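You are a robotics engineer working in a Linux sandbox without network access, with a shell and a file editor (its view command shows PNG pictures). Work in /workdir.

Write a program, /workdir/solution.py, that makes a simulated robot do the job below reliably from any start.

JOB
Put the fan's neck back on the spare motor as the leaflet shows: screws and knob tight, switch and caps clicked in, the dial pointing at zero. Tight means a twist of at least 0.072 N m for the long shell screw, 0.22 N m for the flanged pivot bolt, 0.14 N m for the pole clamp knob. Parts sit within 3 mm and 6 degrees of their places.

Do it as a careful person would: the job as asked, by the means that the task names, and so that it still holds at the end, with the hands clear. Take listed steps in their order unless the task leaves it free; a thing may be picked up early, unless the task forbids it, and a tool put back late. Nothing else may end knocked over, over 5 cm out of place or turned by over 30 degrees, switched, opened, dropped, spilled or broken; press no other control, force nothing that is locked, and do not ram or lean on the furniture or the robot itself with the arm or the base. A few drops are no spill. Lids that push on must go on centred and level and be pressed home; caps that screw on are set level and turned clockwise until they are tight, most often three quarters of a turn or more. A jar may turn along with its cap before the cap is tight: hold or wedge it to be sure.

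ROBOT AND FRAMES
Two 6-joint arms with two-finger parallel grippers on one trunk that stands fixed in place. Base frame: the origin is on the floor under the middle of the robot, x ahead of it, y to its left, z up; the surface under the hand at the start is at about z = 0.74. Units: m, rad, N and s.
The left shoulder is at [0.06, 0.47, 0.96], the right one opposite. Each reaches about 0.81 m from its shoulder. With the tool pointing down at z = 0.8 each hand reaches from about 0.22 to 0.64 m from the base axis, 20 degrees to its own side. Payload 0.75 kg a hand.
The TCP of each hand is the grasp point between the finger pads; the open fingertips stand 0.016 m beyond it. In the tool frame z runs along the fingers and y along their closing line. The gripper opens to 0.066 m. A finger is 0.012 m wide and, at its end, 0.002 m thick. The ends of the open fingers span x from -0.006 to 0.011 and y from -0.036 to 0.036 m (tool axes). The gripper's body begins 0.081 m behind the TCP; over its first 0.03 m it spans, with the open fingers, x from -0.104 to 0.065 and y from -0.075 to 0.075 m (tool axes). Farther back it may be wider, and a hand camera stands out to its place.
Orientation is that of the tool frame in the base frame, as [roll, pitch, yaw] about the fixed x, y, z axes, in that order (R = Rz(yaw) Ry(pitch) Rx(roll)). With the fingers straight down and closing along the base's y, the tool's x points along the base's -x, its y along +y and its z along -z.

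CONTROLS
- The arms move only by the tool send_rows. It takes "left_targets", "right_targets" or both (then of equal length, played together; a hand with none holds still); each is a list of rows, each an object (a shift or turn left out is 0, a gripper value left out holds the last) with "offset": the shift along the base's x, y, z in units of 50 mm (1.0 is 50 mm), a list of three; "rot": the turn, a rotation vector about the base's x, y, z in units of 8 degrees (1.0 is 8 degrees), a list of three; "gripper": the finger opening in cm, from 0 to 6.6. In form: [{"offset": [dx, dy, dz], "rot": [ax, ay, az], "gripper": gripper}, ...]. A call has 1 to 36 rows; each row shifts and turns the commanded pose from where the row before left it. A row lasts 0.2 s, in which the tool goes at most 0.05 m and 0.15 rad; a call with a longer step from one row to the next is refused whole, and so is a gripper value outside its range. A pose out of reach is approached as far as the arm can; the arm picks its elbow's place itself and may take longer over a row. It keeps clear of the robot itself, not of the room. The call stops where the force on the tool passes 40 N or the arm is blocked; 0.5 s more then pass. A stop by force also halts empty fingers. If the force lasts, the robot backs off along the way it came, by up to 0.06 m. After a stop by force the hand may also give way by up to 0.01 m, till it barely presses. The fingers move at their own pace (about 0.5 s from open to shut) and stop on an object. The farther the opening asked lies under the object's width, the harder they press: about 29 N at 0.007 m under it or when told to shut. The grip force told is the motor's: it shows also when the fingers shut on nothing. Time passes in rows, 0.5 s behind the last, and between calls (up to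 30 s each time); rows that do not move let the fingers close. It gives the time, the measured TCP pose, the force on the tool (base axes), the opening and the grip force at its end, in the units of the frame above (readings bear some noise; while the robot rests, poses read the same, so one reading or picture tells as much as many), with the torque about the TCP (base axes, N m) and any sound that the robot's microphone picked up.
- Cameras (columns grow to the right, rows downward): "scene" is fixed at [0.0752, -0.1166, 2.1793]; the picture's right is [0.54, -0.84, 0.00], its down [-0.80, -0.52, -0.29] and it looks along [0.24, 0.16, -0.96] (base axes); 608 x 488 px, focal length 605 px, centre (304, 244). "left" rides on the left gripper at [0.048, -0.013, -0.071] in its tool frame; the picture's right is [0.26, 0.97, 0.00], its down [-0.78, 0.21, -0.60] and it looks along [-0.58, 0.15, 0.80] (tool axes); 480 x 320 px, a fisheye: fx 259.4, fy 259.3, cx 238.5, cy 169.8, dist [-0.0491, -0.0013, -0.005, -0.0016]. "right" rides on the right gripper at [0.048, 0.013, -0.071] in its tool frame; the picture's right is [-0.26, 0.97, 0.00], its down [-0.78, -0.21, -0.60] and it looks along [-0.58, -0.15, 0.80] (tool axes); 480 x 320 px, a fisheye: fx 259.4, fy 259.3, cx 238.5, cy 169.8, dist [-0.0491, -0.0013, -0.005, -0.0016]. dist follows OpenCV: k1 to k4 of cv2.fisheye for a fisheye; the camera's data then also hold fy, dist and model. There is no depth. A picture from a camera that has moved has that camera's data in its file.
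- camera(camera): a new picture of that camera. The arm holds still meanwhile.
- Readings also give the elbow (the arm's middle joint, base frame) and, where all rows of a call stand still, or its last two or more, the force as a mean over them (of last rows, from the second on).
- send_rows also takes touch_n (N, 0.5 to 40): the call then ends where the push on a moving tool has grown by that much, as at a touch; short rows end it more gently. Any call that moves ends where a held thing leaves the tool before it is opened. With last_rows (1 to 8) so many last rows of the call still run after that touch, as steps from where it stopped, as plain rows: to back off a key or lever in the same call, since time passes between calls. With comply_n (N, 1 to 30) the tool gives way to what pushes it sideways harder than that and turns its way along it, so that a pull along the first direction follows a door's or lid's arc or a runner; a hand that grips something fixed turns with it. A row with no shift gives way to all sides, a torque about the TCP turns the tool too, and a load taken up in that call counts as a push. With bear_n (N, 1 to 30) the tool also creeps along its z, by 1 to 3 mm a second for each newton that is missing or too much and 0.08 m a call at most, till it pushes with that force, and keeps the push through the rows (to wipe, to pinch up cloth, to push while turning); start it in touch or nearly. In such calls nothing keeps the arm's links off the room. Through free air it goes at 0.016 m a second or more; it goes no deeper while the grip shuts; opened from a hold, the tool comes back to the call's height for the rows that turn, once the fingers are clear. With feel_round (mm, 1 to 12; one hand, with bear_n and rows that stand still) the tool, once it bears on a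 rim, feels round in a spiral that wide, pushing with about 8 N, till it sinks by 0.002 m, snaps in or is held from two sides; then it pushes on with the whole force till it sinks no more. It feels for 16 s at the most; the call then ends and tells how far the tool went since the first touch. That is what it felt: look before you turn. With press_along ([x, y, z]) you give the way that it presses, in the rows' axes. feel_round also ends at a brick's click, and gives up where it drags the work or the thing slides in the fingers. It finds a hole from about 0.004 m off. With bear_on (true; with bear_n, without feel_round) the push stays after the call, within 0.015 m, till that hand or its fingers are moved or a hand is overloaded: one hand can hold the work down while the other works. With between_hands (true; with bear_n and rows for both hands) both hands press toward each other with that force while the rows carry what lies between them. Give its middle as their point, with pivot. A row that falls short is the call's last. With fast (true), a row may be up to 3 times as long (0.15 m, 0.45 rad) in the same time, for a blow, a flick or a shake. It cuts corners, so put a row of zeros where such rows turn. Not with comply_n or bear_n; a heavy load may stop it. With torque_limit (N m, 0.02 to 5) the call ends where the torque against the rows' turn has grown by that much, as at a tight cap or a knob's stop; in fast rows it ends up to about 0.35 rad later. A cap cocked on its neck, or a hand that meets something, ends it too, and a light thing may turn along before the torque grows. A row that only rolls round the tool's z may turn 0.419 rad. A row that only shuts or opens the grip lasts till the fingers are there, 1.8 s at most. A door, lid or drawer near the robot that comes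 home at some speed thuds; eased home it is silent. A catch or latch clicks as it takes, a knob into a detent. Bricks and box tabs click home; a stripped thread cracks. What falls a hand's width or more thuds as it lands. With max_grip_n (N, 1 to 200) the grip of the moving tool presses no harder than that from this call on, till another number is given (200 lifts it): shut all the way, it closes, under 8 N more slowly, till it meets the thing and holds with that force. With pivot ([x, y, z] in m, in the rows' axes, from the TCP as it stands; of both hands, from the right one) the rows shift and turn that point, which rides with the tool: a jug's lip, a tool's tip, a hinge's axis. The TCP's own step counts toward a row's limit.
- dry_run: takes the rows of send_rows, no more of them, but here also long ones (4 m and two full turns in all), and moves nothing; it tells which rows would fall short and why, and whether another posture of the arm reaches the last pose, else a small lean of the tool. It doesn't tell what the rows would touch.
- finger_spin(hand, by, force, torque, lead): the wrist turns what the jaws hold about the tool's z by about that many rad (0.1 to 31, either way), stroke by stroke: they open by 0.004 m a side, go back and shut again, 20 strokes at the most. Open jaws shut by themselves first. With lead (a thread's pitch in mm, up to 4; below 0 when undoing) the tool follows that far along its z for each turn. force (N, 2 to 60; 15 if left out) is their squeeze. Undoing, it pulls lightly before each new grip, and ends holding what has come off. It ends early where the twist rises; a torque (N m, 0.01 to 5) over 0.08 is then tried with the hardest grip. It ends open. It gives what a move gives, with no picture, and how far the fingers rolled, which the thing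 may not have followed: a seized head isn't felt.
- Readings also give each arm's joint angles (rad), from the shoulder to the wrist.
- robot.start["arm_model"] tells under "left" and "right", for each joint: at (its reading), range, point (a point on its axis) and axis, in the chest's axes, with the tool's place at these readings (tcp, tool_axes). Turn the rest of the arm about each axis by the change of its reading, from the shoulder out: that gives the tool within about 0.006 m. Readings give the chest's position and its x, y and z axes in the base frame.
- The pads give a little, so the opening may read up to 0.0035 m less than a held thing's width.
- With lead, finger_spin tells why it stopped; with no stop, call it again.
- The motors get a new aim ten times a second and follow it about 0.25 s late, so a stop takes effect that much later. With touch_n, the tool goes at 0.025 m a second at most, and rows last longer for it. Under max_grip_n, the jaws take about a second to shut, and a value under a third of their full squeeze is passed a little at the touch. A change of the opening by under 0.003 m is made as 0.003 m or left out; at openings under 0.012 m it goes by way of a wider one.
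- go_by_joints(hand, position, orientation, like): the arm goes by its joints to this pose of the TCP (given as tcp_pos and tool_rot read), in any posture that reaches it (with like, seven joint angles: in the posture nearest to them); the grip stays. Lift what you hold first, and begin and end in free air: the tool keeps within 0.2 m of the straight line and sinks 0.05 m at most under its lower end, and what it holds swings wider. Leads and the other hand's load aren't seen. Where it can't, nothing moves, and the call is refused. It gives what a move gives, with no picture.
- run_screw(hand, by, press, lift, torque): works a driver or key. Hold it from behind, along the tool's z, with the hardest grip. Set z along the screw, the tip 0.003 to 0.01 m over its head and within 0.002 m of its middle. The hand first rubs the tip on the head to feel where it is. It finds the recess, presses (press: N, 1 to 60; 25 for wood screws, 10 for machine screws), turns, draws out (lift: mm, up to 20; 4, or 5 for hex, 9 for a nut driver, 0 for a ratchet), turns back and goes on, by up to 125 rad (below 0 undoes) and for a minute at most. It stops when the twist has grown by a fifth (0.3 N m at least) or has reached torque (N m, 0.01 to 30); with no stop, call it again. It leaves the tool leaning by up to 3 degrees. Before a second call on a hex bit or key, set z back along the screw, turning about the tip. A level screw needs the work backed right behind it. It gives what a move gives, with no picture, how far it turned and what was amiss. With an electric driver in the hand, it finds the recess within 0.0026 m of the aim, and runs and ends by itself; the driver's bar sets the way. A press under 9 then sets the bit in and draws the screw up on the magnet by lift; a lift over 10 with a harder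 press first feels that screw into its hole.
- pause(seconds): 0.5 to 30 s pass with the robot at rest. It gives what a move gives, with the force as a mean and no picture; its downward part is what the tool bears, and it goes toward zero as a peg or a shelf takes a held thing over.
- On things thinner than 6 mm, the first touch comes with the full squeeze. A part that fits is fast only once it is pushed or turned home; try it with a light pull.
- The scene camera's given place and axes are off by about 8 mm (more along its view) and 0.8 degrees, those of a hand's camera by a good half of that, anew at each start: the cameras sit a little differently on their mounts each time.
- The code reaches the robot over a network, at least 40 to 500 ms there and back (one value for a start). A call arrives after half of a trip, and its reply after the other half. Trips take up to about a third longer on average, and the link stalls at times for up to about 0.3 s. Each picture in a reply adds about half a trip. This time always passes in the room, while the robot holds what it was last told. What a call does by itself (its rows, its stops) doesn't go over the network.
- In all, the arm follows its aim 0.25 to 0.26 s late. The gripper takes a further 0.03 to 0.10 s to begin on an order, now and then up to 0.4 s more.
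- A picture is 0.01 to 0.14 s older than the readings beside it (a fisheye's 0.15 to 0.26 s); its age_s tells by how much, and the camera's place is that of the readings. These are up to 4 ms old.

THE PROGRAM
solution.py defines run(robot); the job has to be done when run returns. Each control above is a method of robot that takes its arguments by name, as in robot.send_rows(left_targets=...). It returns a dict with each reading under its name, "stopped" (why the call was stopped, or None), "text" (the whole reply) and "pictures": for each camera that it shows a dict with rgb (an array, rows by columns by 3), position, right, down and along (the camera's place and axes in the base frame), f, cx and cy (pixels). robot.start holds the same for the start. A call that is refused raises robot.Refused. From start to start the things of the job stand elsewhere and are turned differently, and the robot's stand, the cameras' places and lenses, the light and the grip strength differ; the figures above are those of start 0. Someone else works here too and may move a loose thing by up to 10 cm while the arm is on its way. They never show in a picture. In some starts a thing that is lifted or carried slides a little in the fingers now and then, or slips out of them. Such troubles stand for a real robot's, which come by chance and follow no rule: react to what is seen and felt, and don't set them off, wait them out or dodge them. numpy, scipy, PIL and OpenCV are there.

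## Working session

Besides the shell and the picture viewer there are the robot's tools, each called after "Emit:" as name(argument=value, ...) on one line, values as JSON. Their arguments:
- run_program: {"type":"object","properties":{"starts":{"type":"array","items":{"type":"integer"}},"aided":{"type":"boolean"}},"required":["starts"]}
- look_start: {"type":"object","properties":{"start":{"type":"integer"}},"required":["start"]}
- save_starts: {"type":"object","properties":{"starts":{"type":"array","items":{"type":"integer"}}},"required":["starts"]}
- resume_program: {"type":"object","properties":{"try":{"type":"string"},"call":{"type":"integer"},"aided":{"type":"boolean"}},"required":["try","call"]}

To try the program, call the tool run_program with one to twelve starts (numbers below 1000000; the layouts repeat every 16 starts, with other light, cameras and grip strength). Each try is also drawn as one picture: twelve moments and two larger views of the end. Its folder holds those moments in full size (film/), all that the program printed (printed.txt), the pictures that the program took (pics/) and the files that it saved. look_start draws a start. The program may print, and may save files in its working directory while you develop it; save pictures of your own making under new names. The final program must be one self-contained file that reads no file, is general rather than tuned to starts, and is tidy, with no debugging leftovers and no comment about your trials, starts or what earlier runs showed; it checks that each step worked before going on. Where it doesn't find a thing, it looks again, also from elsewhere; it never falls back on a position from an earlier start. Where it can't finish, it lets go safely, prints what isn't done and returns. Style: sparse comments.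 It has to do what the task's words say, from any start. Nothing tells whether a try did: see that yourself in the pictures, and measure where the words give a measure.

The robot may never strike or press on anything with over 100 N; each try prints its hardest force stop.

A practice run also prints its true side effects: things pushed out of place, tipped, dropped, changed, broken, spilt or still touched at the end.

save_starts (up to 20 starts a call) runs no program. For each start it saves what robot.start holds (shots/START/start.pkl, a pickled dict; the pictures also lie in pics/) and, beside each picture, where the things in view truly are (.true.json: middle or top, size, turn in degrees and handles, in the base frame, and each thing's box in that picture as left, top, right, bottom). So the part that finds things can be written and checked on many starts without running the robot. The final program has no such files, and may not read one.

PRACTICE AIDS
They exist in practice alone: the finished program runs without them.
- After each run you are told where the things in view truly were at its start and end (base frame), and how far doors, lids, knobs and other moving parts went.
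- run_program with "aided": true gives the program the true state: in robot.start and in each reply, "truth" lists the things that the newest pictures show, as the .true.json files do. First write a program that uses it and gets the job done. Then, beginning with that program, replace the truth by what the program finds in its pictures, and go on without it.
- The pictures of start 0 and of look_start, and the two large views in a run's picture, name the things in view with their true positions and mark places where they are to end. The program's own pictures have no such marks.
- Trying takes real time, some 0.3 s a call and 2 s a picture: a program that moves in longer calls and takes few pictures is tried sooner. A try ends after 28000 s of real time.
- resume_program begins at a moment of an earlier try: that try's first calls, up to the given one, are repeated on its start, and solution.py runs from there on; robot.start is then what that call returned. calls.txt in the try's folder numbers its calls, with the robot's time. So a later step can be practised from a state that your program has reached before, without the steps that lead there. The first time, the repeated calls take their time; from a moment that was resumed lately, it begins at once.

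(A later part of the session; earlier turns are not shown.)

```bash
cd /workdir && cat src/c_vision.py src/d_arm.py
```

```text
# ---------------------------------------------------------------- pictures

GAMMA = 2.2
BINS = 8
DRAWS = np.random.default_rng(0).standard_normal((1500, 6))
DRAWS[0] = 0


def frame_of(data):
    U, _, V = np.linalg.svd(np.array([data["right"], data["down"], data["along"]]).T)
    return pose(data["position"], U @ V)


class Picture:
    """A fisheye picture. T is the camera's pose; blockers are shapes that ride with it."""

    def __init__(self, data):
        self.rgb = np.ascontiguousarray(data["rgb"])
        self.f, self.c, self.k = np.array([data["f"], data["fy"]]), np.array([data["cx"], data["cy"]]), data["dist"]
        self.T = frame_of(data)
        self.light = cv2.GaussianBlur(cv2.LUT(self.rgb, (np.arange(256, dtype="f4") / 255) ** GAMMA), (0, 0), 0.6)
        self.size = np.array(self.rgb.shape[1::-1])
        self.blockers, self.maps = [], {}

    def stretch(self, theta):
        u, k = np.minimum(theta, 1.35) ** 2, self.k
        return 1 + u * (k[0] + u * (k[1] + u * (k[2] + u * k[3])))

    def project(self, X):
        r = np.hypot(X[..., 0], X[..., 1]) + 1e-12
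        theta = np.arctan2(r, X[..., 2])
        return X[..., :2] * (theta * self.stretch(theta) / r)[..., None] * self.f + self.c

    def rays(self, uv):
        m = (np.asarray(uv, float) - self.c) / self.f
        theta = r = np.linalg.norm(m, axis=-1, keepdims=True) + 1e-12
        for _ in range(10):
            theta = r / self.stretch(theta)
        return np.concatenate([m / r * np.sin(theta), np.cos(theta)], -1)

    def inside(self, uv, margin=3):
        return ((uv > margin) & (uv < self.size - 1 - margin)).all(-1) & (((uv - self.c) ** 2).sum(-1) < self.f[0] ** 2)

    def flow(self, X):
        """How the pixels of points move with a twist given in the camera's frame."""
        G = np.stack([self.project(X + e * 1e-6) - self.project(X - e * 1e-6) for e in np.eye(3)], -1) / 2e-6
        return np.concatenate([G, np.cross(X[:, None], G)], -1)

    def edge_map(self, blur):
        """Edge strength, 0 to 255, for each direction of the gradient."""
        if 0 not in self.maps:
            image = cv2.GaussianBlur(self.rgb.astype("f4"), (0, 0), 0.7)
            gx, gy = cv2.Scharr(image, -1, 1, 0, scale=1 / 32), cv2.Scharr(image, -1, 0, 1, scale=1 / 32)
            ones = np.ones((1, 3), "f4")
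            power, phase = cv2.cartToPolar(cv2.transform(gx * gx - gy * gy, ones), cv2.transform(2 * gx * gy, ones))
            strength = power / (power + 20 + 0.7 * cv2.blur(power, (7, 7)))
            turns = np.arange(BINS, dtype="f4") * np.float32(2 * np.pi / BINS)
            self.maps[0] = np.array([(255 * strength * np.maximum(0, np.cos(phase - a)) ** 2).astype("u1") for a in turns])
        if blur not in self.maps:
            disc = cv2.getStructuringElement(cv2.MORPH_ELLIPSE, (2 * blur + 1,) * 2)
            self.maps[blur] = np.array([cv2.GaussianBlur(cv2.dilate(m, disc), (0, 0), 0.8 * blur) for m in self.maps[0]])
        return self.maps[blur]

    def support(self, uv, normals, blur):
        """Edge strength under pixels (..., n, 2) whose edges have the given normals (n, 2)."""
        bins = np.round(np.arctan2(normals[..., 1], normals[..., 0]) * BINS / np.pi).astype(np.int32) % BINS
        u, v = (np.clip(uv[..., i] + 0.5, 0, self.size[i] - 1).astype(np.int32) for i in (0, 1))
        return self.edge_map(blur).take((bins * self.size[1] + v) * self.size[0] + u)

    def match(self, uv, normals, reach):
        """The offset of the likeliest edge along each normal, and how clear it is."""
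        offsets = np.arange(-reach - 1, reach + 1.01, 0.5)
        along = normals[:, None, ::-1] * [1, -1]
        line_ = uv[:, None] + offsets[:, None] * normals[:, None]
        a, b, c = (cv2.remap(self.light, (line_ + s * along).astype("f4"), None, cv2.INTER_CUBIC, borderMode=cv2.BORDER_REPLICATE)
                   for s in (-1, 0, 1))
        mean = (a + b + c) / 3
        change = mean[:, 2:] - mean[:, :-2]
        across, aside = np.linalg.norm(change, axis=-1), np.linalg.norm(c - a, axis=-1)[:, 2:-2] / 2
        shown = np.linalg.norm(change * (np.maximum(mean[:, 1:-1], 0) + 0.003) ** (1 / GAMMA - 1), axis=-1)[:, 1:-1] * 255 / GAMMA
        before, here, after = across[:, :-2], across[:, 1:-1], across[:, 2:]
        merit = ((here > before) & (here >= after) & (here > 2 * aside) & (shown > 3)) * np.sqrt(shown)
        best = np.arange(len(uv)), (merit * np.exp(-0.85 * (offsets[2:-2] / reach) ** 2)).argmax(1)
        bend = np.minimum(before[best] - 2 * here[best] + after[best], -1e-7)
        clear = (merit[best] > 0) * shown[best] / (shown[best] + 10)
        return np.where(clear > 0, offsets[2:-2][best[1]] + 0.25 * (before[best] - after[best]) / bend, 0), clear

    def hidden(self, X, others):
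        """Which points (camera frame) lie behind one of the others, given as (shape, pose in the room)."""
        depth, rays, out = np.linalg.norm(X, axis=1), unit(X), np.zeros(len(X), bool)
        for shape, C in self.blockers + [(s, inv(self.T) @ T) for s, T in others]:
            middle = apply(C, shape.middle)
            nearest = np.clip(rays @ middle, 0, depth)[:, None] * rays
            ids = np.flatnonzero(~out & (((nearest - middle) ** 2).sum(1) < shape.radius ** 2))
            if len(ids):
                out[ids] = shape.hit(inv(C)[:3, 3], rays[ids] @ C[:3, :3]) < depth[ids] - 0.5 * MM
        return out

    def visible(self, shape, T, others, apart=2.0):
        """Edge samples of a shape at pose T that this picture can show, some pixels apart."""
        C = inv(self.T) @ T
        eye = inv(C)[:3, 3]
        edges = shape.edges(eye)
        X = apply(C, edges[:, :3])
        uv = self.project(X)
        length = np.linalg.norm(self.project(X + edges[:, 3:] @ C[:3, :3].T * MM) - uv, axis=1)
        ids = np.flatnonzero((np.diff(np.floor(np.cumsum(np.r_[0, np.minimum(length / apart, 1)]))) > 0) & self.inside(uv))
        ids = ids[~self.hidden(X[ids], others)]
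        if len(ids):
            ids = ids[shape.hit(eye, unit(edges[ids, :3] - eye)) > np.linalg.norm(X[ids], axis=1) - 0.1 * MM]
        return edges[ids]

    def trace(self, edges, T):
        """Pixels and normals of edge samples, and the pixels' flow with a twist in the shape's own frame."""
        C = inv(self.T) @ T
        X = apply(C, edges[:, :3])
        uv = self.project(X)
        tangents = unit(self.project(X + edges[:, 3:] @ C[:3, :3].T * 1e-5) - uv)
        return uv, tangents[:, ::-1] * [1, -1], self.flow(X) @ adjoint(C)


class Fit:
    """Lays a shape on the edges in pictures, starting from pose T with covariance cov in the shape's frame."""

    def __init__(self, shape, T, cov, pictures, others, blurs=(1,), reaches=(3, 2, 1.5)):
        self.T, self.information, self.score, self.count = T, np.zeros((6, 6)), 0.0, 0
        values, vectors = np.linalg.eigh(cov)
        root = vectors * np.sqrt(np.maximum(values, 0))
        views = self.views(shape, pictures, others)
        for stage, blur in enumerate(blurs if views else ()):
            self.search(views, root * 0.45 ** stage, blur, 0.004 * (stage == 0))
        if views and max(np.abs(p.trace(e[:1], T)[0] - p.trace(e[:1], self.T)[0]).max() for p, e in views) > 3:
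            views = self.views(shape, pictures, others)
        for reach in reaches if views else ():
            self.descend(views, reach, T, cov)

    def views(self, shape, pictures, others):
        found = [(p, p.visible(shape, self.T, others)) for p in pictures]
        return [(p, edges) for p, edges in found if len(edges) > 5]

    def search(self, views, root, blur, penalty):
        twists = (DRAWS @ root.T).astype("f4")
        every = 1 + sum(len(edges) for _, edges in views) // 300
        total, count = 0, 0
        for picture, edges in views:
            uv, normals, flow = picture.trace(edges[::every], self.T)
            tried = (twists @ flow.reshape(-1, 6).T.astype("f4")).reshape(len(twists), -1, 2) + uv.astype("f4")
            total, count = total + picture.support(tried, normals, blur).sum(1), count + len(uv)
        self.T = self.T @ exp(twists[np.argmax(total / (255 * count) - penalty * (DRAWS ** 2).sum(1))].astype(float))

    def descend(self, views, reach, start, cov):
        rows = []
        for picture, edges in views:
            uv, normals, flow = picture.trace(edges, self.T)
            rows.append(np.c_[np.einsum("ni,nij->nj", normals, flow), np.stack(picture.match(uv, normals, reach), 1)])
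        rows = np.vstack(rows)
        J, offset, clear = rows[:, :6], rows[:, 6], rows[:, 7]
        back, step = log(inv(self.T) @ start), np.zeros(6)
        for _ in range(4):
            weight = clear / (1 + ((offset - J @ step) / (0.3 * reach)) ** 2)
            self.information = J.T @ (J * weight[:, None])
            step = back + np.linalg.solve(np.eye(6) + cov @ self.information, cov @ J.T @ (weight * (offset - J @ back)))
        self.T, self.count = self.T @ exp(step), len(rows)
        self.score = float(np.mean(clear * (np.abs(offset - J @ step) < 0.8)))


# ---------------------------------------------------------------- an arm

DOWN = turn(EY, 180)
PAD = np.array([3.0, 0, 13.0]) * MM
WIDEST = 66 * MM
REACH = 0.6
# A joint trails its aim by PLAY in the way it last moved, and gives by 1 / STIFFNESS under a torque.
PLAY = np.array([2.5, 15.0, 5.0, 2.0, 3.0, 3.0]) * 1e-3
STIFFNESS = np.array([200.0, 430, 430, 100, 100, 50])
# Doubt about the arm's base, its joints' zeros and the camera's mount.
DOUBT = np.r_[np.array([20, 20, 7]) * MM, np.array([0.4, 0.4, 2, 0.6, 0.6, 0.6, 2.5, 2.5, 2.5]) * DEG, [3.5 * MM] * 3, [0.45 * DEG] * 3]
FINGERS = {side: finger_shape(side) for side in (1, -1)}
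FAT_FINGERS = {side: finger_shape(side, 0.9) for side in (1, -1)}


class Trouble(Exception):
    """A step went otherwise than planned."""


def spun(axis, angles):
    """Rotations about one coordinate axis, as a stack of poses."""
    i, j = (axis + 1) % 3, (axis + 2) % 3
    T = np.zeros(np.shape(angles) + (4, 4)) + np.eye(4)
    T[..., i, i] = T[..., j, j] = np.cos(angles)
    T[..., j, i] = np.sin(angles)
    T[..., i, j] = -T[..., j, i]
    return T


def small_log(T):
    w = [T[..., 2, 1] - T[..., 1, 2], T[..., 0, 2] - T[..., 2, 0], T[..., 1, 0] - T[..., 0, 1]]
    return np.concatenate([T[..., :3, 3], np.stack(w, -1) / 2], -1)


def lifted(T, height):
    return pose(EZ * height) @ T


def between(A, B, share):
    return pose(A[:3, 3] + share * (B[:3, 3] - A[:3, 3]), rot(share * rotvec(B[:3, :3] @ A[:3, :3].T)) @ A[:3, :3])


class Arm:
    """Kinematics, calibration and motion. Poses are true ones; joint values are as the motors read them."""

    def __init__(self, robot, side):
        self.robot, self.side = robot, side
        model, chest = robot.start["arm_model"][side], np.array(robot.start["chest position"])
        self.shoulder, elbow, wrist = np.array(model["point"])[[1, 3, 5]] + chest
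        tool = pose(model["tcp"] + chest, np.array(model["tool_axes"]).T)
        self.links = norm(elbow - self.shoulder), norm(wrist - elbow), norm(tool[:3, 3] - wrist)
        self.errors, self.doubt, self.sightings = np.zeros(18), np.diag(DOUBT ** 2), []
        real = [0, 1, 3, 4, 5, 6]
        q = self.nominal_joints(tool)
        self.signs = np.sign((self.jacobian(q)[3:].T * np.array(model["axis"])[real]).sum(1))
        self.zeros = q - self.signs * np.array(model["at"])[real]
        self.limits = np.sort(self.zeros + self.signs * np.array(model["range"])[real].T, 0) + [[0.05], [-0.05]]
        self.read(robot.start)
        self.mount = inv(self.nominal(self.q)) @ frame_of(robot.start["pictures"][side])
        self.aim, self.way, self.lag = self.q, np.zeros(6), np.zeros(6)
        self.in_step, self.held, self.grasp = False, None, None

    # kinematics

    def chain(self, q):
        """Frames at the elbow, the wrist and the tool."""
        upper, fore, hand = (pose(EX * length) for length in self.links)
        elbow = pose(self.shoulder) @ spun(2, q[..., 0]) @ spun(1, q[..., 1]) @ upper
        wrist = elbow @ spun(1, q[..., 2]) @ fore
        return elbow, wrist, wrist @ spun(0, q[..., 3]) @ spun(1, q[..., 4]) @ spun(0, q[..., 5]) @ (hand @ spun(1, np.pi / 2))

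    def nominal(self, q):
        return self.chain(q)[2]

    def nominal_joints(self, T):
        upper, fore, hand = self.links
        v = T[..., :3, 3] - hand * T[..., :3, 2] - self.shoulder
        waist = np.arctan2(v[..., 1], v[..., 0])
        elbow = np.arccos(np.clip(((v * v).sum(-1) - upper ** 2 - fore ** 2) / (2 * upper * fore), -1, 1))
        shoulder = -np.arctan2(v[..., 2], np.hypot(v[..., 0], v[..., 1])) - np.arctan2(fore * np.sin(elbow), upper + fore * np.cos(elbow))
        M = spun(1, -shoulder - elbow) @ spun(2, -waist) @ T @ spun(1, -np.pi / 2)
        wrist = np.arctan2(M[..., 1, 0], -M[..., 2, 0]), np.arccos(np.clip(M[..., 0, 0], -1, 1)), np.arctan2(M[..., 0, 1], M[..., 0, 2])
        return np.stack([waist, shoulder, elbow, *wrist], -1)

    def base(self, errors):
        return pose(self.shoulder) @ exp(errors[:6]) @ pose(-self.shoulder)

    def true(self, q, errors=None):
        errors = self.errors if errors is None else errors
        return self.base(errors) @ self.nominal(q + errors[6:12])

    def joints(self, T):
        return self.nominal_joints(inv(self.base(self.errors)) @ T) - self.errors[6:12]

    def stretch(self, q):
        upper, fore, _ = self.links
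        return np.sqrt(upper ** 2 + fore ** 2 + 2 * upper * fore * np.cos(q[..., 2]))

    def allows(self, q):
        within = ((q > self.limits[0]) & (q < self.limits[1])).all(-1)
        return within & (self.stretch(q) < REACH) & (self.stretch(q) > 0.17) & (q[..., 4] > 0.2) & (np.abs(q[..., [0, 3]]) < 1.9).all(-1)

    def jacobian(self, q, point=(0, 0, 0)):
        """How a point of the tool moves and turns with each joint, in the room's axes."""
        T = self.true(q + np.vstack([np.zeros(6), np.eye(6) * 1e-6])) @ pose(point)
        return adjoint(pose(R=T[0, :3, :3])) @ small_log(inv(T[0]) @ T[1:]).T / 1e-6

    @property
    def tool(self):
        return self.true(self.q)

    # calibration

    def eye(self, q, errors=None):
        """The camera's pose in the room, or without joint values in the tool's frame."""
        errors = self.errors if errors is None else errors
        mount = self.mount @ exp(errors[12:])
        return mount if q is None else self.true(q, errors) @ mount

    def eye_jacobian(self, q):
        back = np.linalg.inv(self.eye(q))
        return np.stack([small_log(back @ self.eye(q, self.errors + e)) for e in np.eye(18) * 1e-6], -1) / 1e-6

    def sight(self, picture, shape, T, others, carried=False, **search):
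        """Learns where the camera truly is from a shape whose pose T is known, in the room or on the tool."""
        q = None if carried else picture.q
        A = adjoint(inv(T) @ picture.T)
        J = self.eye_jacobian(q)
        fit = Fit(shape, T, A @ (2 * J @ self.doubt @ J.T + spread(0.4, 0.12)) @ A.T, [picture], others, **search)
        if fit.count > 60 and fit.score > 0.27:
            information = 0.3 * A.T @ fit.information @ A
            information = np.linalg.solve(np.eye(6) + information @ spread(0.15, 0.05), information)
            self.sightings.append((q, self.eye(q) @ inv(picture.T) @ T @ inv(fit.T) @ picture.T, information))
            self.calibrate()
            self.place(picture)
        return fit

    def calibrate(self):
        groups = [[s for s in self.sightings if (s[0] is None) == carried] for carried in (False, True)]
        for _ in range(3):
            H, b = np.diag(DOUBT ** -2), -self.errors / DOUBT ** 2
            for group in filter(None, groups):
                q, seen, information = zip(*group)
                q = None if q[0] is None else np.array(q)
                miss = small_log(np.linalg.inv(self.eye(q)) @ np.array(seen))
                J = np.broadcast_to(self.eye_jacobian(q), (len(miss), 6, 18))
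                chi = np.einsum("ni,nij,nj->n", miss, information, miss)
                weighted = J.transpose(0, 2, 1) @ (np.array(information) / np.sqrt(1 + chi / 8)[:, None, None])
                H, b = H + (weighted @ J).sum(0), b + (weighted @ miss[..., None]).sum(0)[:, 0]
            self.doubt = np.linalg.inv(H)
            self.errors = self.errors + self.doubt @ b

    def place(self, picture):
        picture.T = self.eye(picture.q)
        back = inv(self.eye(None))
        picture.blockers = [(FAT_FINGERS[s], back @ pose(EY * s * picture.width / 2)) for s in (1, -1)]

    def picture(self):
        picture = Picture(self.robot.camera(camera=self.side)["pictures"][self.side])
        picture.q, picture.width, picture.arm = self.nominal_joints(picture.T @ inv(self.mount)), self.width, self
        self.q = picture.q
        self.place(picture)
        return picture

    def sight_fingers(self, picture):
        solids = [Hull(s.corners / MM + [0, side * picture.width / MM / 2, 0], i == 0)
                  for side in (1, -1) for i, s in enumerate(FINGERS[side].solids)]
        picture.blockers = []
        fit = self.sight(picture, Shape(solids), self.true(picture.q), [], carried=True, blurs=(6, 3, 1, 1), reaches=(5, 3, 2, 1.5))
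        self.place(picture)
        return fit

    # motion

    def read(self, reply):
        roll, pitch, yaw = reply[self.side + "_tool_rot"]
        self.q = self.nominal_joints(pose(reply[self.side + "_tcp_pos"]) @ spun(2, yaw) @ spun(1, pitch) @ spun(0, roll))
        self.width = reply[self.side + "_width"]
        self.force, self.torque = np.array(reply[self.side + "_contact_force"]), np.array(reply[self.side + "_ft_torque"])
        self.told = reply.get("text", "")

    def jump(self, q):
        """Goes by the joints, after which the aim is known exactly."""
        T = self.nominal(q)
        angles = np.arctan2(T[2, 1], T[2, 2]), -np.arcsin(T[2, 0]), np.arctan2(T[1, 0], T[0, 0])
        reply = self.robot.go_by_joints(hand=self.side, position=T[:3, 3].tolist(), orientation=np.array(angles).tolist(),
                                        like=np.insert((q - self.zeros) * self.signs, 2, 0).tolist())
        self.read(reply)
        self.aim, self.way, self.in_step = q, np.clip((q - self.q) / PLAY, -1, 1), not reply["stopped"]

    def play(self, aims, opening=None):
        """Sends joint aims as rows."""
        for first in range(0, len(aims), 36):
            part = np.array(aims[first:first + 36])
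            T = self.nominal(np.vstack([self.aim, part]))
            rows = [{"offset": ((B[:3, 3] - A[:3, 3]) / 0.05).round(9).tolist(),
                     "rot": (rotvec(B[:3, :3] @ A[:3, :3].T) / (8 * DEG)).round(9).tolist()} for A, B in zip(T, T[1:])]
            if opening is not None:
                rows[0]["gripper"] = float(np.clip(opening * 100, 0, 6.6))
            reply = self.robot.send_rows(**{self.side + "_targets": rows})
            self.read(reply)
            self.aim = part[-1]
            if "out of reach" in self.told:
                self.in_step = False
            if reply["stopped"]:
                self.aim, self.way, self.lag, self.in_step = self.q, np.zeros(6), np.zeros(6), False
                raise Trouble(f"the {self.side} arm was stopped")

    def follow(self, path, opening=None, rest=0, free=True):
        """Moves the joints along a path. In free air, what they fall short by is made up for in the next move."""
        aims = []
        for before, q in zip([self.q, *path], path):
            self.way = np.clip(self.way + (q - before) / 0.0005, -1, 1)
            aims.append(q + self.lag + PLAY * self.way)
        self.play(aims + aims[-1:] * rest, opening)
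        if free:
            self.lag = np.clip(self.aim - self.q - PLAY * self.way, -0.04, 0.04)

    def grip(self, opening):
        self.play([self.aim], opening)

    def paced(self, a, b):
        """A straight way in joint space, cut into rows."""
        shares = np.linspace(0, 1, 41)
        T = self.nominal(a + shares[:, None] * (b - a))
        steps = small_log(np.linalg.inv(T[:-1]) @ T[1:])
        time = np.r_[0, np.cumsum(np.maximum(np.linalg.norm(steps[:, :3], axis=1) / 0.032, np.linalg.norm(steps[:, 3:], axis=1) / 0.1))]
        return list(a + np.interp(np.linspace(0, time[-1], int(time[-1]) + 2)[1:], time, shares)[:, None] * (b - a))

    def glide(self, T, pace=6 * MM, **how):
        """Moves the tool in a straight line."""
        start = self.tool
        way = log(inv(start) @ T)
        n = 1 + int(max(norm(way[:3]) / pace, norm(way[3:]) / 0.08))
        path = self.joints(np.array([between(start, T, (i + 1) / n) for i in range(n)]))
        if (self.stretch(path) > REACH + 4 * MM).any() or np.abs(np.diff([self.q, *path], axis=0)).max() > 1:
            raise Trouble("that lies out of reach")
        self.follow(list(path), **how)

    def settle(self, T, point=PAD, within=0.3 * MM, tries=6):
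        """Brings a point of the tool onto its place in T: sideways by the wrist, whose steps are the finest."""
        for _ in range(tries):
            miss = apply(T, point) - apply(self.tool, point)
            twist = rotvec(T[:3, :3] @ self.tool[:3, :3].T)[2]
            level = -2.5 * within < miss[2] < 1.5 * MM
            if norm(miss[:2]) < within and level and abs(twist) < 0.4 * DEG:
                break
            J = self.jacobian(self.q, point)
            joints, rows = ([3, 4, 5], [0, 1, 5]) if level else ([1, 3, 4, 5], [0, 1, 2, 5])
            step = np.zeros(6)
            A = J[np.ix_(rows, joints)]
            step[joints] = np.linalg.solve(A.T @ A + 0.02 ** 2 * np.eye(len(joints)), A.T @ np.r_[miss, 0, 0, twist][rows])
            self.follow([self.q + step * (np.abs(step) > 0.0007)])
        return norm((apply(T, point) - apply(self.tool, point))[:2])
```

```bash
cd /workdir && cat src/e_parts.py src/f_room.py src/g_hands.py src/j_job.py
```

```text
# ---------------------------------------------------------------- the parts

ROUND = 24


def pinch(z, width, x=0.0, across=(0,), dislike=0.0):
    """Places where the pads can close on a part: frame (closing along its y), width, and a cost."""
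    return [(shift(x, 0, z) @ turn(EZ, a), width * MM, dislike) for a in across]


class Part:
    """A part's kind, and T, where it is believed to be. It looks the same after 1 / fold of a turn about its z."""

    def __init__(self, name, shape, fold, pinches, rests=(0,), stays=1, tilts=None):
        self.name, self.shape, self.fold = name, shape, fold
        self.T, self.fitted = None, False
        self.turns = spun(2, np.arange(fold) * 2 * np.pi / fold)
        points = np.vstack([shape.edges(eye)[:, :3] for eye in (EX, EY)])
        self.points = points[np.unique((points / (0.13 * shape.radius)).round(), axis=0, return_index=True)[1]]
        self.rests = [turn(EY, r) if np.isscalar(r) else r for r in rests]
        self.rests = [lifted(R, -apply(R, points)[:, 2].min()) for R in self.rests]
        self.stays = self.rests[:stays]
        tilts = np.arange(-180, 180, 7.5) if tilts is None else tilts
        grips = [(F @ turn(EZ, flip) @ turn(EY, tilt) @ DOWN @ pose(-PAD), width, dislike)
                 for F, width, dislike in pinches for flip in ((0, 180) if fold % 2 else (0,)) for tilt in tilts]
        self.grips, self.widths, self.dislikes = map(np.array, zip(*grips))

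    def doubt(self, T, mm, degrees):
        """Covariance in the part's frame, from deviations about its middle in the axes that T is given in."""
        A = adjoint(inv(T) @ pose(apply(T, self.shape.middle)))
        A[5] *= self.fold != ROUND
        return A @ spread(mm, degrees) @ A.T


def make_parts():
    around = np.arange(0, 180, 30)
    screws = [Part(f"{side} shell screw", screw_shape(), ROUND, pinch(42.5, 8.2), (87,)) for side in ("left", "right")]
    return dict(
        ring=Part("tilt ring", ring_shape(), ROUND, pinch(5, 37.4) + pinch(7, 37.4, dislike=0.3), (0, 180)),
        lower=Part("lower shell", lower_shape(), 1, pinch(28, 38.6, -59)),
        switch=Part("switch", switch_shape(), 4, pinch(18, 27.5), (0, 90), 2),
        terminal=Part("terminal block", terminal_shape(), 2, pinch(16, 13.4) + pinch(16, 31.4, across=(90,))),
        capacitor=Part("capacitor", capacitor_shape(), 2, pinch(21, 13.6) + pinch(21, 31.7, across=(90,))),
        sleeve=Part("pole sleeve", sleeve_shape(), ROUND, pinch(0, 31.8), (90,)),
        upper=Part("upper shell", upper_shape(), 1, pinch(5, 38.6, -59) + pinch(26, 14.4, -79.5, around, 1.0)),
        screw1=screws[0],
        screw2=screws[1],
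        washer=Part("washer", washer_shape(), ROUND, pinch(3.6, 27.4) + pinch(5, 27.4, dislike=0.3), (0, 180)),
        bolt=Part("pivot bolt", bolt_shape(), ROUND, pinch(25, 20.8), (71, 180)),
        bush=Part("cord bush", bush_shape(), ROUND, pinch(13, 15.8), (0, 90, 180)),
        cap=Part("pivot cap", cap_shape(), ROUND, pinch(8, 34.6), (0, 180)),
        knob=Part("clamp knob", knob_shape(), 8, pinch(22, 29.6, across=(22.5,)), (52, 90, 0, 180), 2),
        dial=Part("dial", dial_shape(), 1, pinch(18, 6.4) + pinch(8, 34, across=around, dislike=0.3)),
    )


class Seat:
    """Where a part goes on its base part. It first meets something `entry` millimetres higher, with its point `lead`."""

    def __init__(self, base, T, entry, lead=(0, 0, 0), drop=0.0, push=0.0, thread=0.0, torque=0.0):
        self.base, self.T, self.push, self.torque = base, T, push, torque
        self.entry, self.lead, self.drop, self.thread = entry * MM, np.array(lead) * MM, drop * MM, thread * MM


# In the leaflet's order.
SEATS = dict(
    ring=Seat(None, shift(0, 0, 57.7), 21.5),
    lower=Seat(None, shift(-71.7, 0, 45.4), 13.5, (71.7, 0, 21)),
    switch=Seat("lower", shift(0.1, 0, 5.7), 5, push=28),
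    terminal=Seat("lower", shift(25.8, 0, 5.7) @ turn(EZ, 90), 5),
    capacitor=Seat("lower", shift(-25.7, 0, 5.7) @ turn(EZ, 90), 5),
    sleeve=Seat("lower", shift(-77, 0, 30.3) @ turn(EY, 90), 5, drop=3.5),
    upper=Seat("lower", shift(0, 0, 30.6), 9),
    screw1=Seat("upper", shift(0, 34.8, -10.8), 40.3, thread=14, torque=0.072),
    screw2=Seat("upper", shift(0, -34.8, -10.8), 40.3, thread=14, torque=0.072),
    washer=Seat(None, shift(0, 0, 75.2), 4),
    bolt=Seat(None, shift(0, 0, 55.5), 23.7, thread=20, torque=0.22),
    bush=Seat("upper", shift(31, 0, 30.1), 6.3, push=28),
    cap=Seat(None, shift(0, 0, 75.2), 10, push=28),
    knob=Seat("upper", shift(-79.5, 0, 20), 11, thread=9, torque=0.14),
    dial=Seat("upper", shift(0, 0, 30.5) @ turn(EZ, 90), 6.5, push=28),
)


# ---------------------------------------------------------------- finding a way

def hand_points():
    """Points on a shut hand: place, the way it goes as the jaws open, and the room that it needs."""
    rows = []
    for side, z in itertools.product((1, -1), (15.6, 12, 8, 3, -3, -10, -19, -30, -41)):
        s = (15.6 - z) / 56.6
        for x, y in itertools.product(np.linspace(-3.4 - 5.6 * s, 8.6 + 11.4 * s, 3), (5 * s, 2 + 21 * s)):
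            rows.append((x, side * y, z, side, 0.6 + 4 * s))
    rows += [(x, side * y, -55, side, 6) for side in (1, -1) for x in (-12, 9, 30) for y in (4, 25)]
    rows += [(x, y, -81, 0, 10) for x in np.linspace(-104, 65, 8) for y in np.linspace(-75, 75, 7) if abs(x) < 45 or abs(y) < 30]
    rows += [(x, y, -63, 0, 8) for x in (38, 65) for y in (-30, 0, 30)]
    rows += [(x, y, z, 0, 25) for x in (-110, -65, -20, 25) for y in (-25, 25) for z in (-125, -170)]
    return np.array(rows) * [MM, MM, MM, 0.5, MM]


HAND = hand_points()
FAR = 40 * MM


def keep_out_shape():
    """The screwdriver in its block and the leaflet, beside the cradle."""
    leaflet = [(x + dx, y, z) for x, y in ((66, 590), (142, 166)) for dx, z in ((0, 0), (60, 268), (200, 0))]
    return Shape([tube(19, 105, 212, place=shift(9, -362), drawn=False), tube(4, 70, 105, place=shift(10, -357), drawn=False),
                  Hull(leaflet, False)])


class Room:
    """What stands where, and which moves keep clear of it."""

    def __init__(self, robot):
        self.robot = robot
        self.arms = [Arm(robot, "left"), Arm(robot, "right")]
        shapes = bench_shape(), stands_shape(), keep_out_shape()
        self.bench = Part("cradle", Shape(sum((s.solids for s in shapes), []), sum((s.marks for s in shapes), [])), 1, pinch(0, 0), tilts=[0])
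        self.parts = make_parts()

    def things(self, *but):
        but += tuple(arm.held for arm in self.arms)
        return [(p.shape, p.T) for p in (self.bench, *self.parts.values()) if p.T is not None and p not in but]

    def distance(self, points, things, limit=FAR):
        """From points to the nearest of the things, up to a limit."""
        flat = points.reshape(-1, 3)
        out = np.full(len(flat), limit)
        for shape, T in things:
            ids = np.flatnonzero(((flat - apply(T, shape.middle)) ** 2).sum(1) < (shape.radius + limit) ** 2)
            local = apply(inv(T), flat[ids])
            for solid in shape.solids if len(ids) else ():
                near = ((local > solid.corners.min(0) - limit) & (local < solid.corners.max(0) + limit)).all(1)
                if near.any():
                    out[ids[near]] = np.minimum(out[ids[near]], solid.distance(local[near]))
        return out.reshape(points.shape[:-1])

    def clearance(self, arm, q, opening, things, load=None, enough=10 * MM):
        """The least room to spare around the hand, the forearm and a load, for a stack of joint values."""
        elbow, wrist, tool = (arm.base(arm.errors) @ T for T in arm.chain(q + arm.errors[6:12]))
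        local = HAND[:, :3] + HAND[:, 3:4] * EY * (np.zeros(len(q)) + opening)[:, None, None]
        needs = HAND[:, 4]
        if load is not None:
            local, needs = np.concatenate([local, np.tile(load, (len(q), 1, 1))], 1), np.r_[needs, np.zeros(len(load))]
        points = local @ tool[:, :3, :3].transpose(0, 2, 1) + tool[:, None, :3, 3]
        forearm = wrist[:, None, :3, 3] + np.linspace(0, 0.6, 5)[:, None] * (elbow - wrist)[:, None, :3, 3]
        points, needs = np.concatenate([points, forearm], 1), np.r_[needs, [55 * MM] * 5]
        spare = np.minimum((points[..., 2] - TABLE - needs + 4 * np.maximum(points[..., 2] - TABLE - needs, 0)).min(1), enough)
        for group in (needs < 11 * MM, needs >= 11 * MM):
            gaps = self.distance(points[:, group], things, needs[group].max() + enough) - needs[group]
            spare = np.minimum(spare, gaps.min(1))
        return spare

    def effort(self, arm, tools, openings, things, level=True):
        """A cost for each tool pose; infinite where the hand can't come down to it."""
        cost = np.full(len(tools), np.inf)
        tilt, slope = np.arccos(np.clip(-tools[:, 2, 2], -1, 1)) / DEG, np.abs(tools[:, 2, 1]) / DEG * level
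        ids = np.flatnonzero((tilt < 56) & (slope < 14))
        q, above = arm.joints(tools[ids]), arm.joints(lifted(tools[ids], 45 * MM))
        ok = arm.allows(q) & arm.allows(above) & (np.abs(q[:, 5]) < 2.8)
        ids, q, above = ids[ok], q[ok], above[ok]
        if len(ids):
            spare = self.clearance(arm, q, openings[ids], things, enough=5 * MM)
            cost[ids] = ((tilt[ids] / 32) ** 2 + (slope[ids] / 6) ** 2 + 0.03 * q[:, 5] ** 2 + 0.6 * (1 - spare / (5 * MM)) ** 2
                         + 0.3 * np.exp((arm.stretch(above) - REACH) / (8 * MM)) + np.exp((0.2 - q[:, 4]) / 0.12))
            cost[ids[spare < 0]] = np.inf
        return cost

    def grip_costs(self, arm, part, poses, slack=9 * MM):
        """For each of a part's grips the least cost over equivalent poses, and the pose that has it."""
        poses = np.array(poses)
        tools = (poses[:, None] @ part.grips).reshape(-1, 4, 4)
        cost = self.effort(arm, tools, np.tile(part.widths, len(poses)) + slack, self.things(part)).reshape(len(poses), -1)
        return cost.min(0) + part.dislikes / 2, poses[cost.argmin(0)]

    def free_spots(self, part):
        """Roomy places on the table near the robot: to its left, in the middle and to its right."""
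        x, y = np.meshgrid(np.arange(0.265, 0.48, 0.01), np.arange(-0.36, 0.5, 0.01))
        points = np.stack([x.ravel(), y.ravel(), np.full(x.size, TABLE + 3 * MM)], 1)
        need = part.shape.radius + 32 * MM
        room = self.distance(points, self.things(part), need)
        merits = [5 * room - np.hypot(points[:, 0] - 0.3, points[:, 1] - side) for side in (0.22, 0.0, -0.2)]
        return [points[merit.argmax()] for merit in merits]

    def route(self, part, seats):
        """The first leg of the cheapest way to a seat: the arm, the grip, the part's pose, and where it is set down between."""
        nodes = [part.T @ part.turns, np.array(seats)]
        legs = self.cheapest(part, nodes)
        if not legs or legs[0] > 2.2:
            for spot, rest in itertools.product(self.free_spots(part), part.stays):
                fold = part.fold if abs(rest[2, 2]) > 0.99 else 1
                for yaw in np.arange(0, 360 / fold, 45):
                    T = turn(EZ, yaw) @ rest
                    nodes.append(pose(spot - apply(T, part.shape.middle) * [1, 1, 0]) @ T @ part.turns)
            legs = self.cheapest(part, nodes)
        if not legs:
            raise Trouble(f"no way to take the {part.name}")
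        _, arm, grip, start, target = legs
        return arm, grip, start, None if target == 1 else nodes[target]

    def cheapest(self, part, nodes):
        found = [[self.grip_costs(arm, part, poses, (4 if i == 1 else 9) * MM) for i, poses in enumerate(nodes)] for arm in self.arms]
        costs = np.array([[cost for cost, _ in row] for row in found]).transpose(1, 0, 2).reshape(len(nodes), -1)
        both = costs[:, None] + costs[None]
        leg = both.min(2) + 1.0
        remaining = np.where(np.arange(len(nodes)) == 1, 0, np.inf)
        for _ in range(3):
            remaining = np.minimum(remaining, (leg + remaining).min(1))
        target = 1 + int((leg[0] + remaining)[1:].argmin())
        if not np.isfinite(leg[0, target] + remaining[target]):
            return None
        side, grip = divmod(int(both[0, target].argmin()), len(part.grips))
        return leg[0, target] + remaining[target], self.arms[side], grip, found[side][0][1][grip], target

    def travel(self, arm, goal, opening=None):
        """Brings an arm to joint values over whatever stands between, with the other arm out of the way."""
        load = None if arm.held is None else apply(arm.grasp, arm.held.points)
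        width, things = max(arm.width, opening or 0), self.things()
        ends = self.clearance(arm, np.array([arm.q, goal]), width, things, load, 25 * MM)
        ways = []
        for rise in (0, 0.06, 0.12, 0.2, 0.3, 0.45, 0.6):
            stops = [arm.q, *(np.clip(q + rise * np.array([0, -1, 0, 0, 1, 0]), *arm.limits) for q in (arm.q, goal) if rise), goal]
            path = sum((arm.paced(a, b) for a, b in zip(stops, stops[1:])), [])
            fine = np.vstack([np.linspace(a, b, 2, endpoint=False) for a, b in zip([arm.q, *path], path)])
            gone = np.r_[0, np.cumsum(np.abs(np.diff(fine, axis=0)) @ [0.5, 0.5, 0.35, 0.2, 0.2, 0.1])]
            need = np.minimum(np.minimum(ends[0] + gone / 5, ends[1] + (gone[-1] - gone) / 5), 25 * MM) - 3 * MM
            ways.append(((self.clearance(arm, fine, width, things, load, 25 * MM) - need).min(), path))
            if ways[-1][0] > 0:
                break
        spare, path = max(ways, key=lambda way: way[0])
        if spare < -12 * MM:
            raise Trouble("no clear way")
        arm.follow(path, opening, rest=1)


# ---------------------------------------------------------------- taking and setting down

def note(*words):
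    """Development hook."""


class Hands(Room):
    """Looks, takes parts and sets them down."""

    def parked(self, arm):
        return arm.nominal_joints(pose([0.3, arm.shoulder[1], TABLE + 0.27]) @ DOWN)

    def go(self, arm, T, opening=None):
        for other in self.arms:
            if other is not arm and np.abs(other.q - self.parked(other))[:3].max() > 0.1:
                self.travel(other, np.r_[self.parked(other)[:5], np.clip(other.q[5], -0.5, 0.5)])
        q = arm.joints(T)
        if not arm.allows(q):
            raise Trouble("that lies out of reach")
        self.travel(arm, q, opening)

    def look(self, arm):
        picture = arm.picture()
        fresh = len(arm.sightings) < 6
        arm.sight(picture, self.bench.shape, self.bench.T, self.things(self.bench),
                  blurs=(8, 4, 2, 1) if fresh else (1,), reaches=(5, 3, 2, 1.5) if fresh else (3, 2, 1.5))
        if arm.held is not None:
            picture.blockers.append((arm.held.shape, inv(arm.eye(None)) @ arm.grasp))
        return picture

    def refine(self, part, pictures, mm, degrees, blurs=(2, 1)):
        fit = Fit(part.shape, part.T, part.doubt(part.T, mm, degrees), pictures, self.things(part), blurs)
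        note("refine", part, pictures, fit)
        if fit.count > 20 and fit.score > 0.25:
            part.T = fit.T
        return fit

    def check_grasp(self, arm, picture, mm=(0.7, 0.3, 0.7), degrees=(1.5, 2.5, 1.5)):
        """Measures how the held part sits in the fingers."""
        part, tool = arm.held, arm.true(picture.q)
        picture.blockers.pop()
        fit = Fit(part.shape, tool @ arm.grasp, part.doubt(arm.grasp, mm, degrees), [picture], self.things(), (2, 1))
        note("grasp", part, [picture], fit, tool @ arm.grasp)
        if fit.count > 15 and fit.score > 0.25:
            arm.grasp = inv(tool) @ fit.T
        picture.blockers.append((part.shape, inv(arm.eye(None)) @ arm.grasp))
        return fit

    def hover(self, arm, T, opening, least=25 * MM):
        """The lowest pose over T from which the hand can travel."""
        load = None if arm.held is None else apply(arm.grasp, arm.held.points)
        poses = np.array([lifted(T, h) for h in least + np.arange(0, 60, 5) * MM])
        q = arm.joints(poses)
        ok = arm.allows(q)
        if not ok.any():
            raise Trouble("that lies out of reach")
        return poses[ok][self.clearance(arm, q[ok], opening, self.things(), load, 18 * MM).argmax()]

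    def roomiest(self, arm, T, width, things, most=16):
        """The widest opening round a part for which the fingers have room."""
        openings = np.minimum(width + np.linspace(most, 4, 7) * MM, WIDEST)
        return openings[self.clearance(arm, np.tile(arm.joints(T), (7, 1)), openings, things, enough=2 * MM).round(4).argmax()]

    def come_down(self, arm, T, above, point=PAD, opening=None, within=0.3 * MM):
        """Stops a height over T, with a point of the tool plumb over its place."""
        if arm.tool[2, 3] - T[2, 3] > above + 9 * MM:
            arm.glide(lifted(T, above + 6 * MM), 12 * MM, opening=opening)
        arm.glide(lifted(T, above), 3 * MM, opening=opening)
        miss = arm.settle(lifted(T, above), point, within)
        note("settled", arm, lifted(T, above), point)
        return miss

    def take(self, arm, part, grip, start):
        offset, width = inv(part.T) @ start @ part.grips[grip], part.widths[grip]
        self.go(arm, self.hover(arm, part.T @ offset, WIDEST, 30 * MM), WIDEST)
        self.refine(part, [self.look(arm)], (2, 2, 0.3), (0.3, 0.3, 3))
        T = part.T @ offset
        self.come_down(arm, T, 7 * MM, opening=self.roomiest(arm, T, width, self.things(part)), within=0.5 * MM)
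        self.come_down(arm, T, 0, within=0.4 * MM)
        arm.grip(0)
        note("gripped", arm, T, PAD)
        if not -5 * MM < arm.width - width < 4 * MM:
            arm.grip(width + 12 * MM)
            arm.glide(lifted(T, 40 * MM), 15 * MM)
            raise Trouble(f"the {part.name} isn't in the fingers")
        arm.held, arm.grasp = part, inv(part.grips[grip])
        arm.grasp = pose((apply(inv(arm.tool) @ T, PAD) - PAD) * [1, 0, 1]) @ arm.grasp
        arm.glide(self.hover(arm, T, width, 40 * MM), 10 * MM, rest=1)
        self.check_grasp(arm, self.look(arm))

    def placing(self, arm, poses):
        """Of equivalent poses for the held part, the index of the handiest."""
        tools = poses @ inv(arm.grasp)
        for rise in (0, 2, 5):
            cost = self.effort(arm, lifted(tools, rise * MM), np.full(len(tools), arm.width + 4 * MM), self.things(), level=False)
            if np.isfinite(cost).any():
                return int((cost + 0.05 * np.abs(arm.joints(tools)[:, 5] - arm.q[5])).argmin())
        raise Trouble(f"no way to set the {arm.held.name} down")

    def sink(self, arm, T, force=6.0, pace=4 * MM):
        """Lowers the tool to T in steps, till it bears; tells how far above T it is then."""
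        free = max(arm.force[2], 3.0)
        for _ in range(25):
            left = arm.tool[2, 3] - T[2, 3]
            if left < 0.5 * MM or arm.force[2] - free > force:
                break
            arm.glide(lifted(T, max(left - pace, 0)), 3 * MM, free=False)
            note("sink", arm, T, PAD)
            if arm.tool[2, 3] - T[2, 3] > left - 0.3 * min(pace, left):
                arm.lag[1] += 0.003
        return arm.tool[2, 3] - T[2, 3]

    def press(self, arm, force, point):
        """Bears straight down through a point of the tool, then eases off."""
        aim = arm.aim
        for _ in range(8):
            missing = force - arm.force[2]
            if missing < 1.5:
                break
            arm.play([arm.aim - arm.jacobian(arm.q, point)[2] * min(0.8 * missing, 10) / STIFFNESS])
            note("press", arm, arm.tool, PAD)
        arm.play([aim])

    def let_go(self, arm):
        part, T = arm.held, arm.tool
        arm.grip(self.roomiest(arm, T, arm.width + 2 * MM, self.things(), 10))
        part.T, arm.held = T @ arm.grasp, None
        arm.glide(self.hover(arm, T, WIDEST, 30 * MM), 8 * MM)
        arm.grip(WIDEST)

    def set_down(self, arm, poses):
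        part, goal = arm.held, poses[self.placing(arm, poses)]
        T = goal @ inv(arm.grasp)
        self.go(arm, self.hover(arm, T, arm.width))
        self.come_down(arm, T, 3 * MM, within=1.5 * MM)
        self.sink(arm, lifted(T, -0.5 * MM), 3)
        self.let_go(arm)
        part.T = pose((part.T[:3, 3] - goal[:3, 3]) * [1, 1, 0]) @ goal
        self.refine(part, [self.look(arm)], (2, 2, 0.1), (0.1, 0.1, 4))


# ---------------------------------------------------------------- the job

class Job(Hands):
    def survey(self):
        for arm in self.arms:
            arm.jump(self.parked(arm))
        self.pictures = []
        for arm, side in zip(self.arms, (1, -1)):
            for (x, y, z), yaw, lean in (((0.36, 0.16, 0.27), -20, 30), ((0.40, 0.30, 0.22), -80, 10), ((0.33, 0.03, 0.17), 35, 15),
                                         ((0.42, 0.10, 0.25), -140, 25), ((0.30, 0.20, 0.15), -35, 0)):
                self.go(arm, pose([x, side * y, TABLE + z]) @ turn(EZ, side * yaw) @ turn(EY, lean) @ DOWN, WIDEST)
                picture = self.look(arm)
                if len(self.pictures) % 5 < 2:
                    note("fingers", arm.sight_fingers(picture).score)
                self.pictures.append(picture)
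            note("calibrated", len(arm.sightings), arm.errors * 1000)

    def insert(self, arm, key):
        part, seat = arm.held, SEATS[key]
        base = self.parts.get(seat.base, self.bench)
        rise = seat.drop + seat.thread
        spin = part.turns[self.placing(arm, lifted(base.T @ seat.T, rise) @ part.turns)]
        self.go(arm, self.hover(arm, base.T @ seat.T @ spin @ inv(arm.grasp), arm.width, seat.entry + 18 * MM))
        picture = self.look(arm)
        self.check_grasp(arm, picture)
        if seat.base:
            self.refine(base, [picture], (0.4, 0.4, 0.2), 0.3, (1,))
        T, lead = base.T @ seat.T @ spin @ inv(arm.grasp), apply(arm.grasp, seat.lead)
        self.come_down(arm, T, seat.entry + 2.5 * MM, lead)
        note("picture", arm)
        left = self.sink(arm, lifted(T, seat.drop or -1.5 * MM))
        if seat.push:
            self.press(arm, seat.push, lead)
        note("inserted", arm, T, lead)
        note("picture", arm)
        self.let_go(arm)
        self.refine(part, [self.look(arm)], 1, 1.5)

    def fit_part(self, key):
        part, seat = self.parts[key], SEATS[key]
        base = self.parts.get(seat.base, self.bench)
        for _ in range(4):
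            arm, grip, start, stop = self.route(part, lifted(base.T @ seat.T, seat.drop + seat.thread) @ part.turns)
            note("route", key, arm.side, stop is None, angle((start @ part.grips[grip])[:3, 2], -EZ))
            self.take(arm, part, grip, start)
            if stop is None:
                return self.insert(arm, key)
            self.set_down(arm, stop)
```

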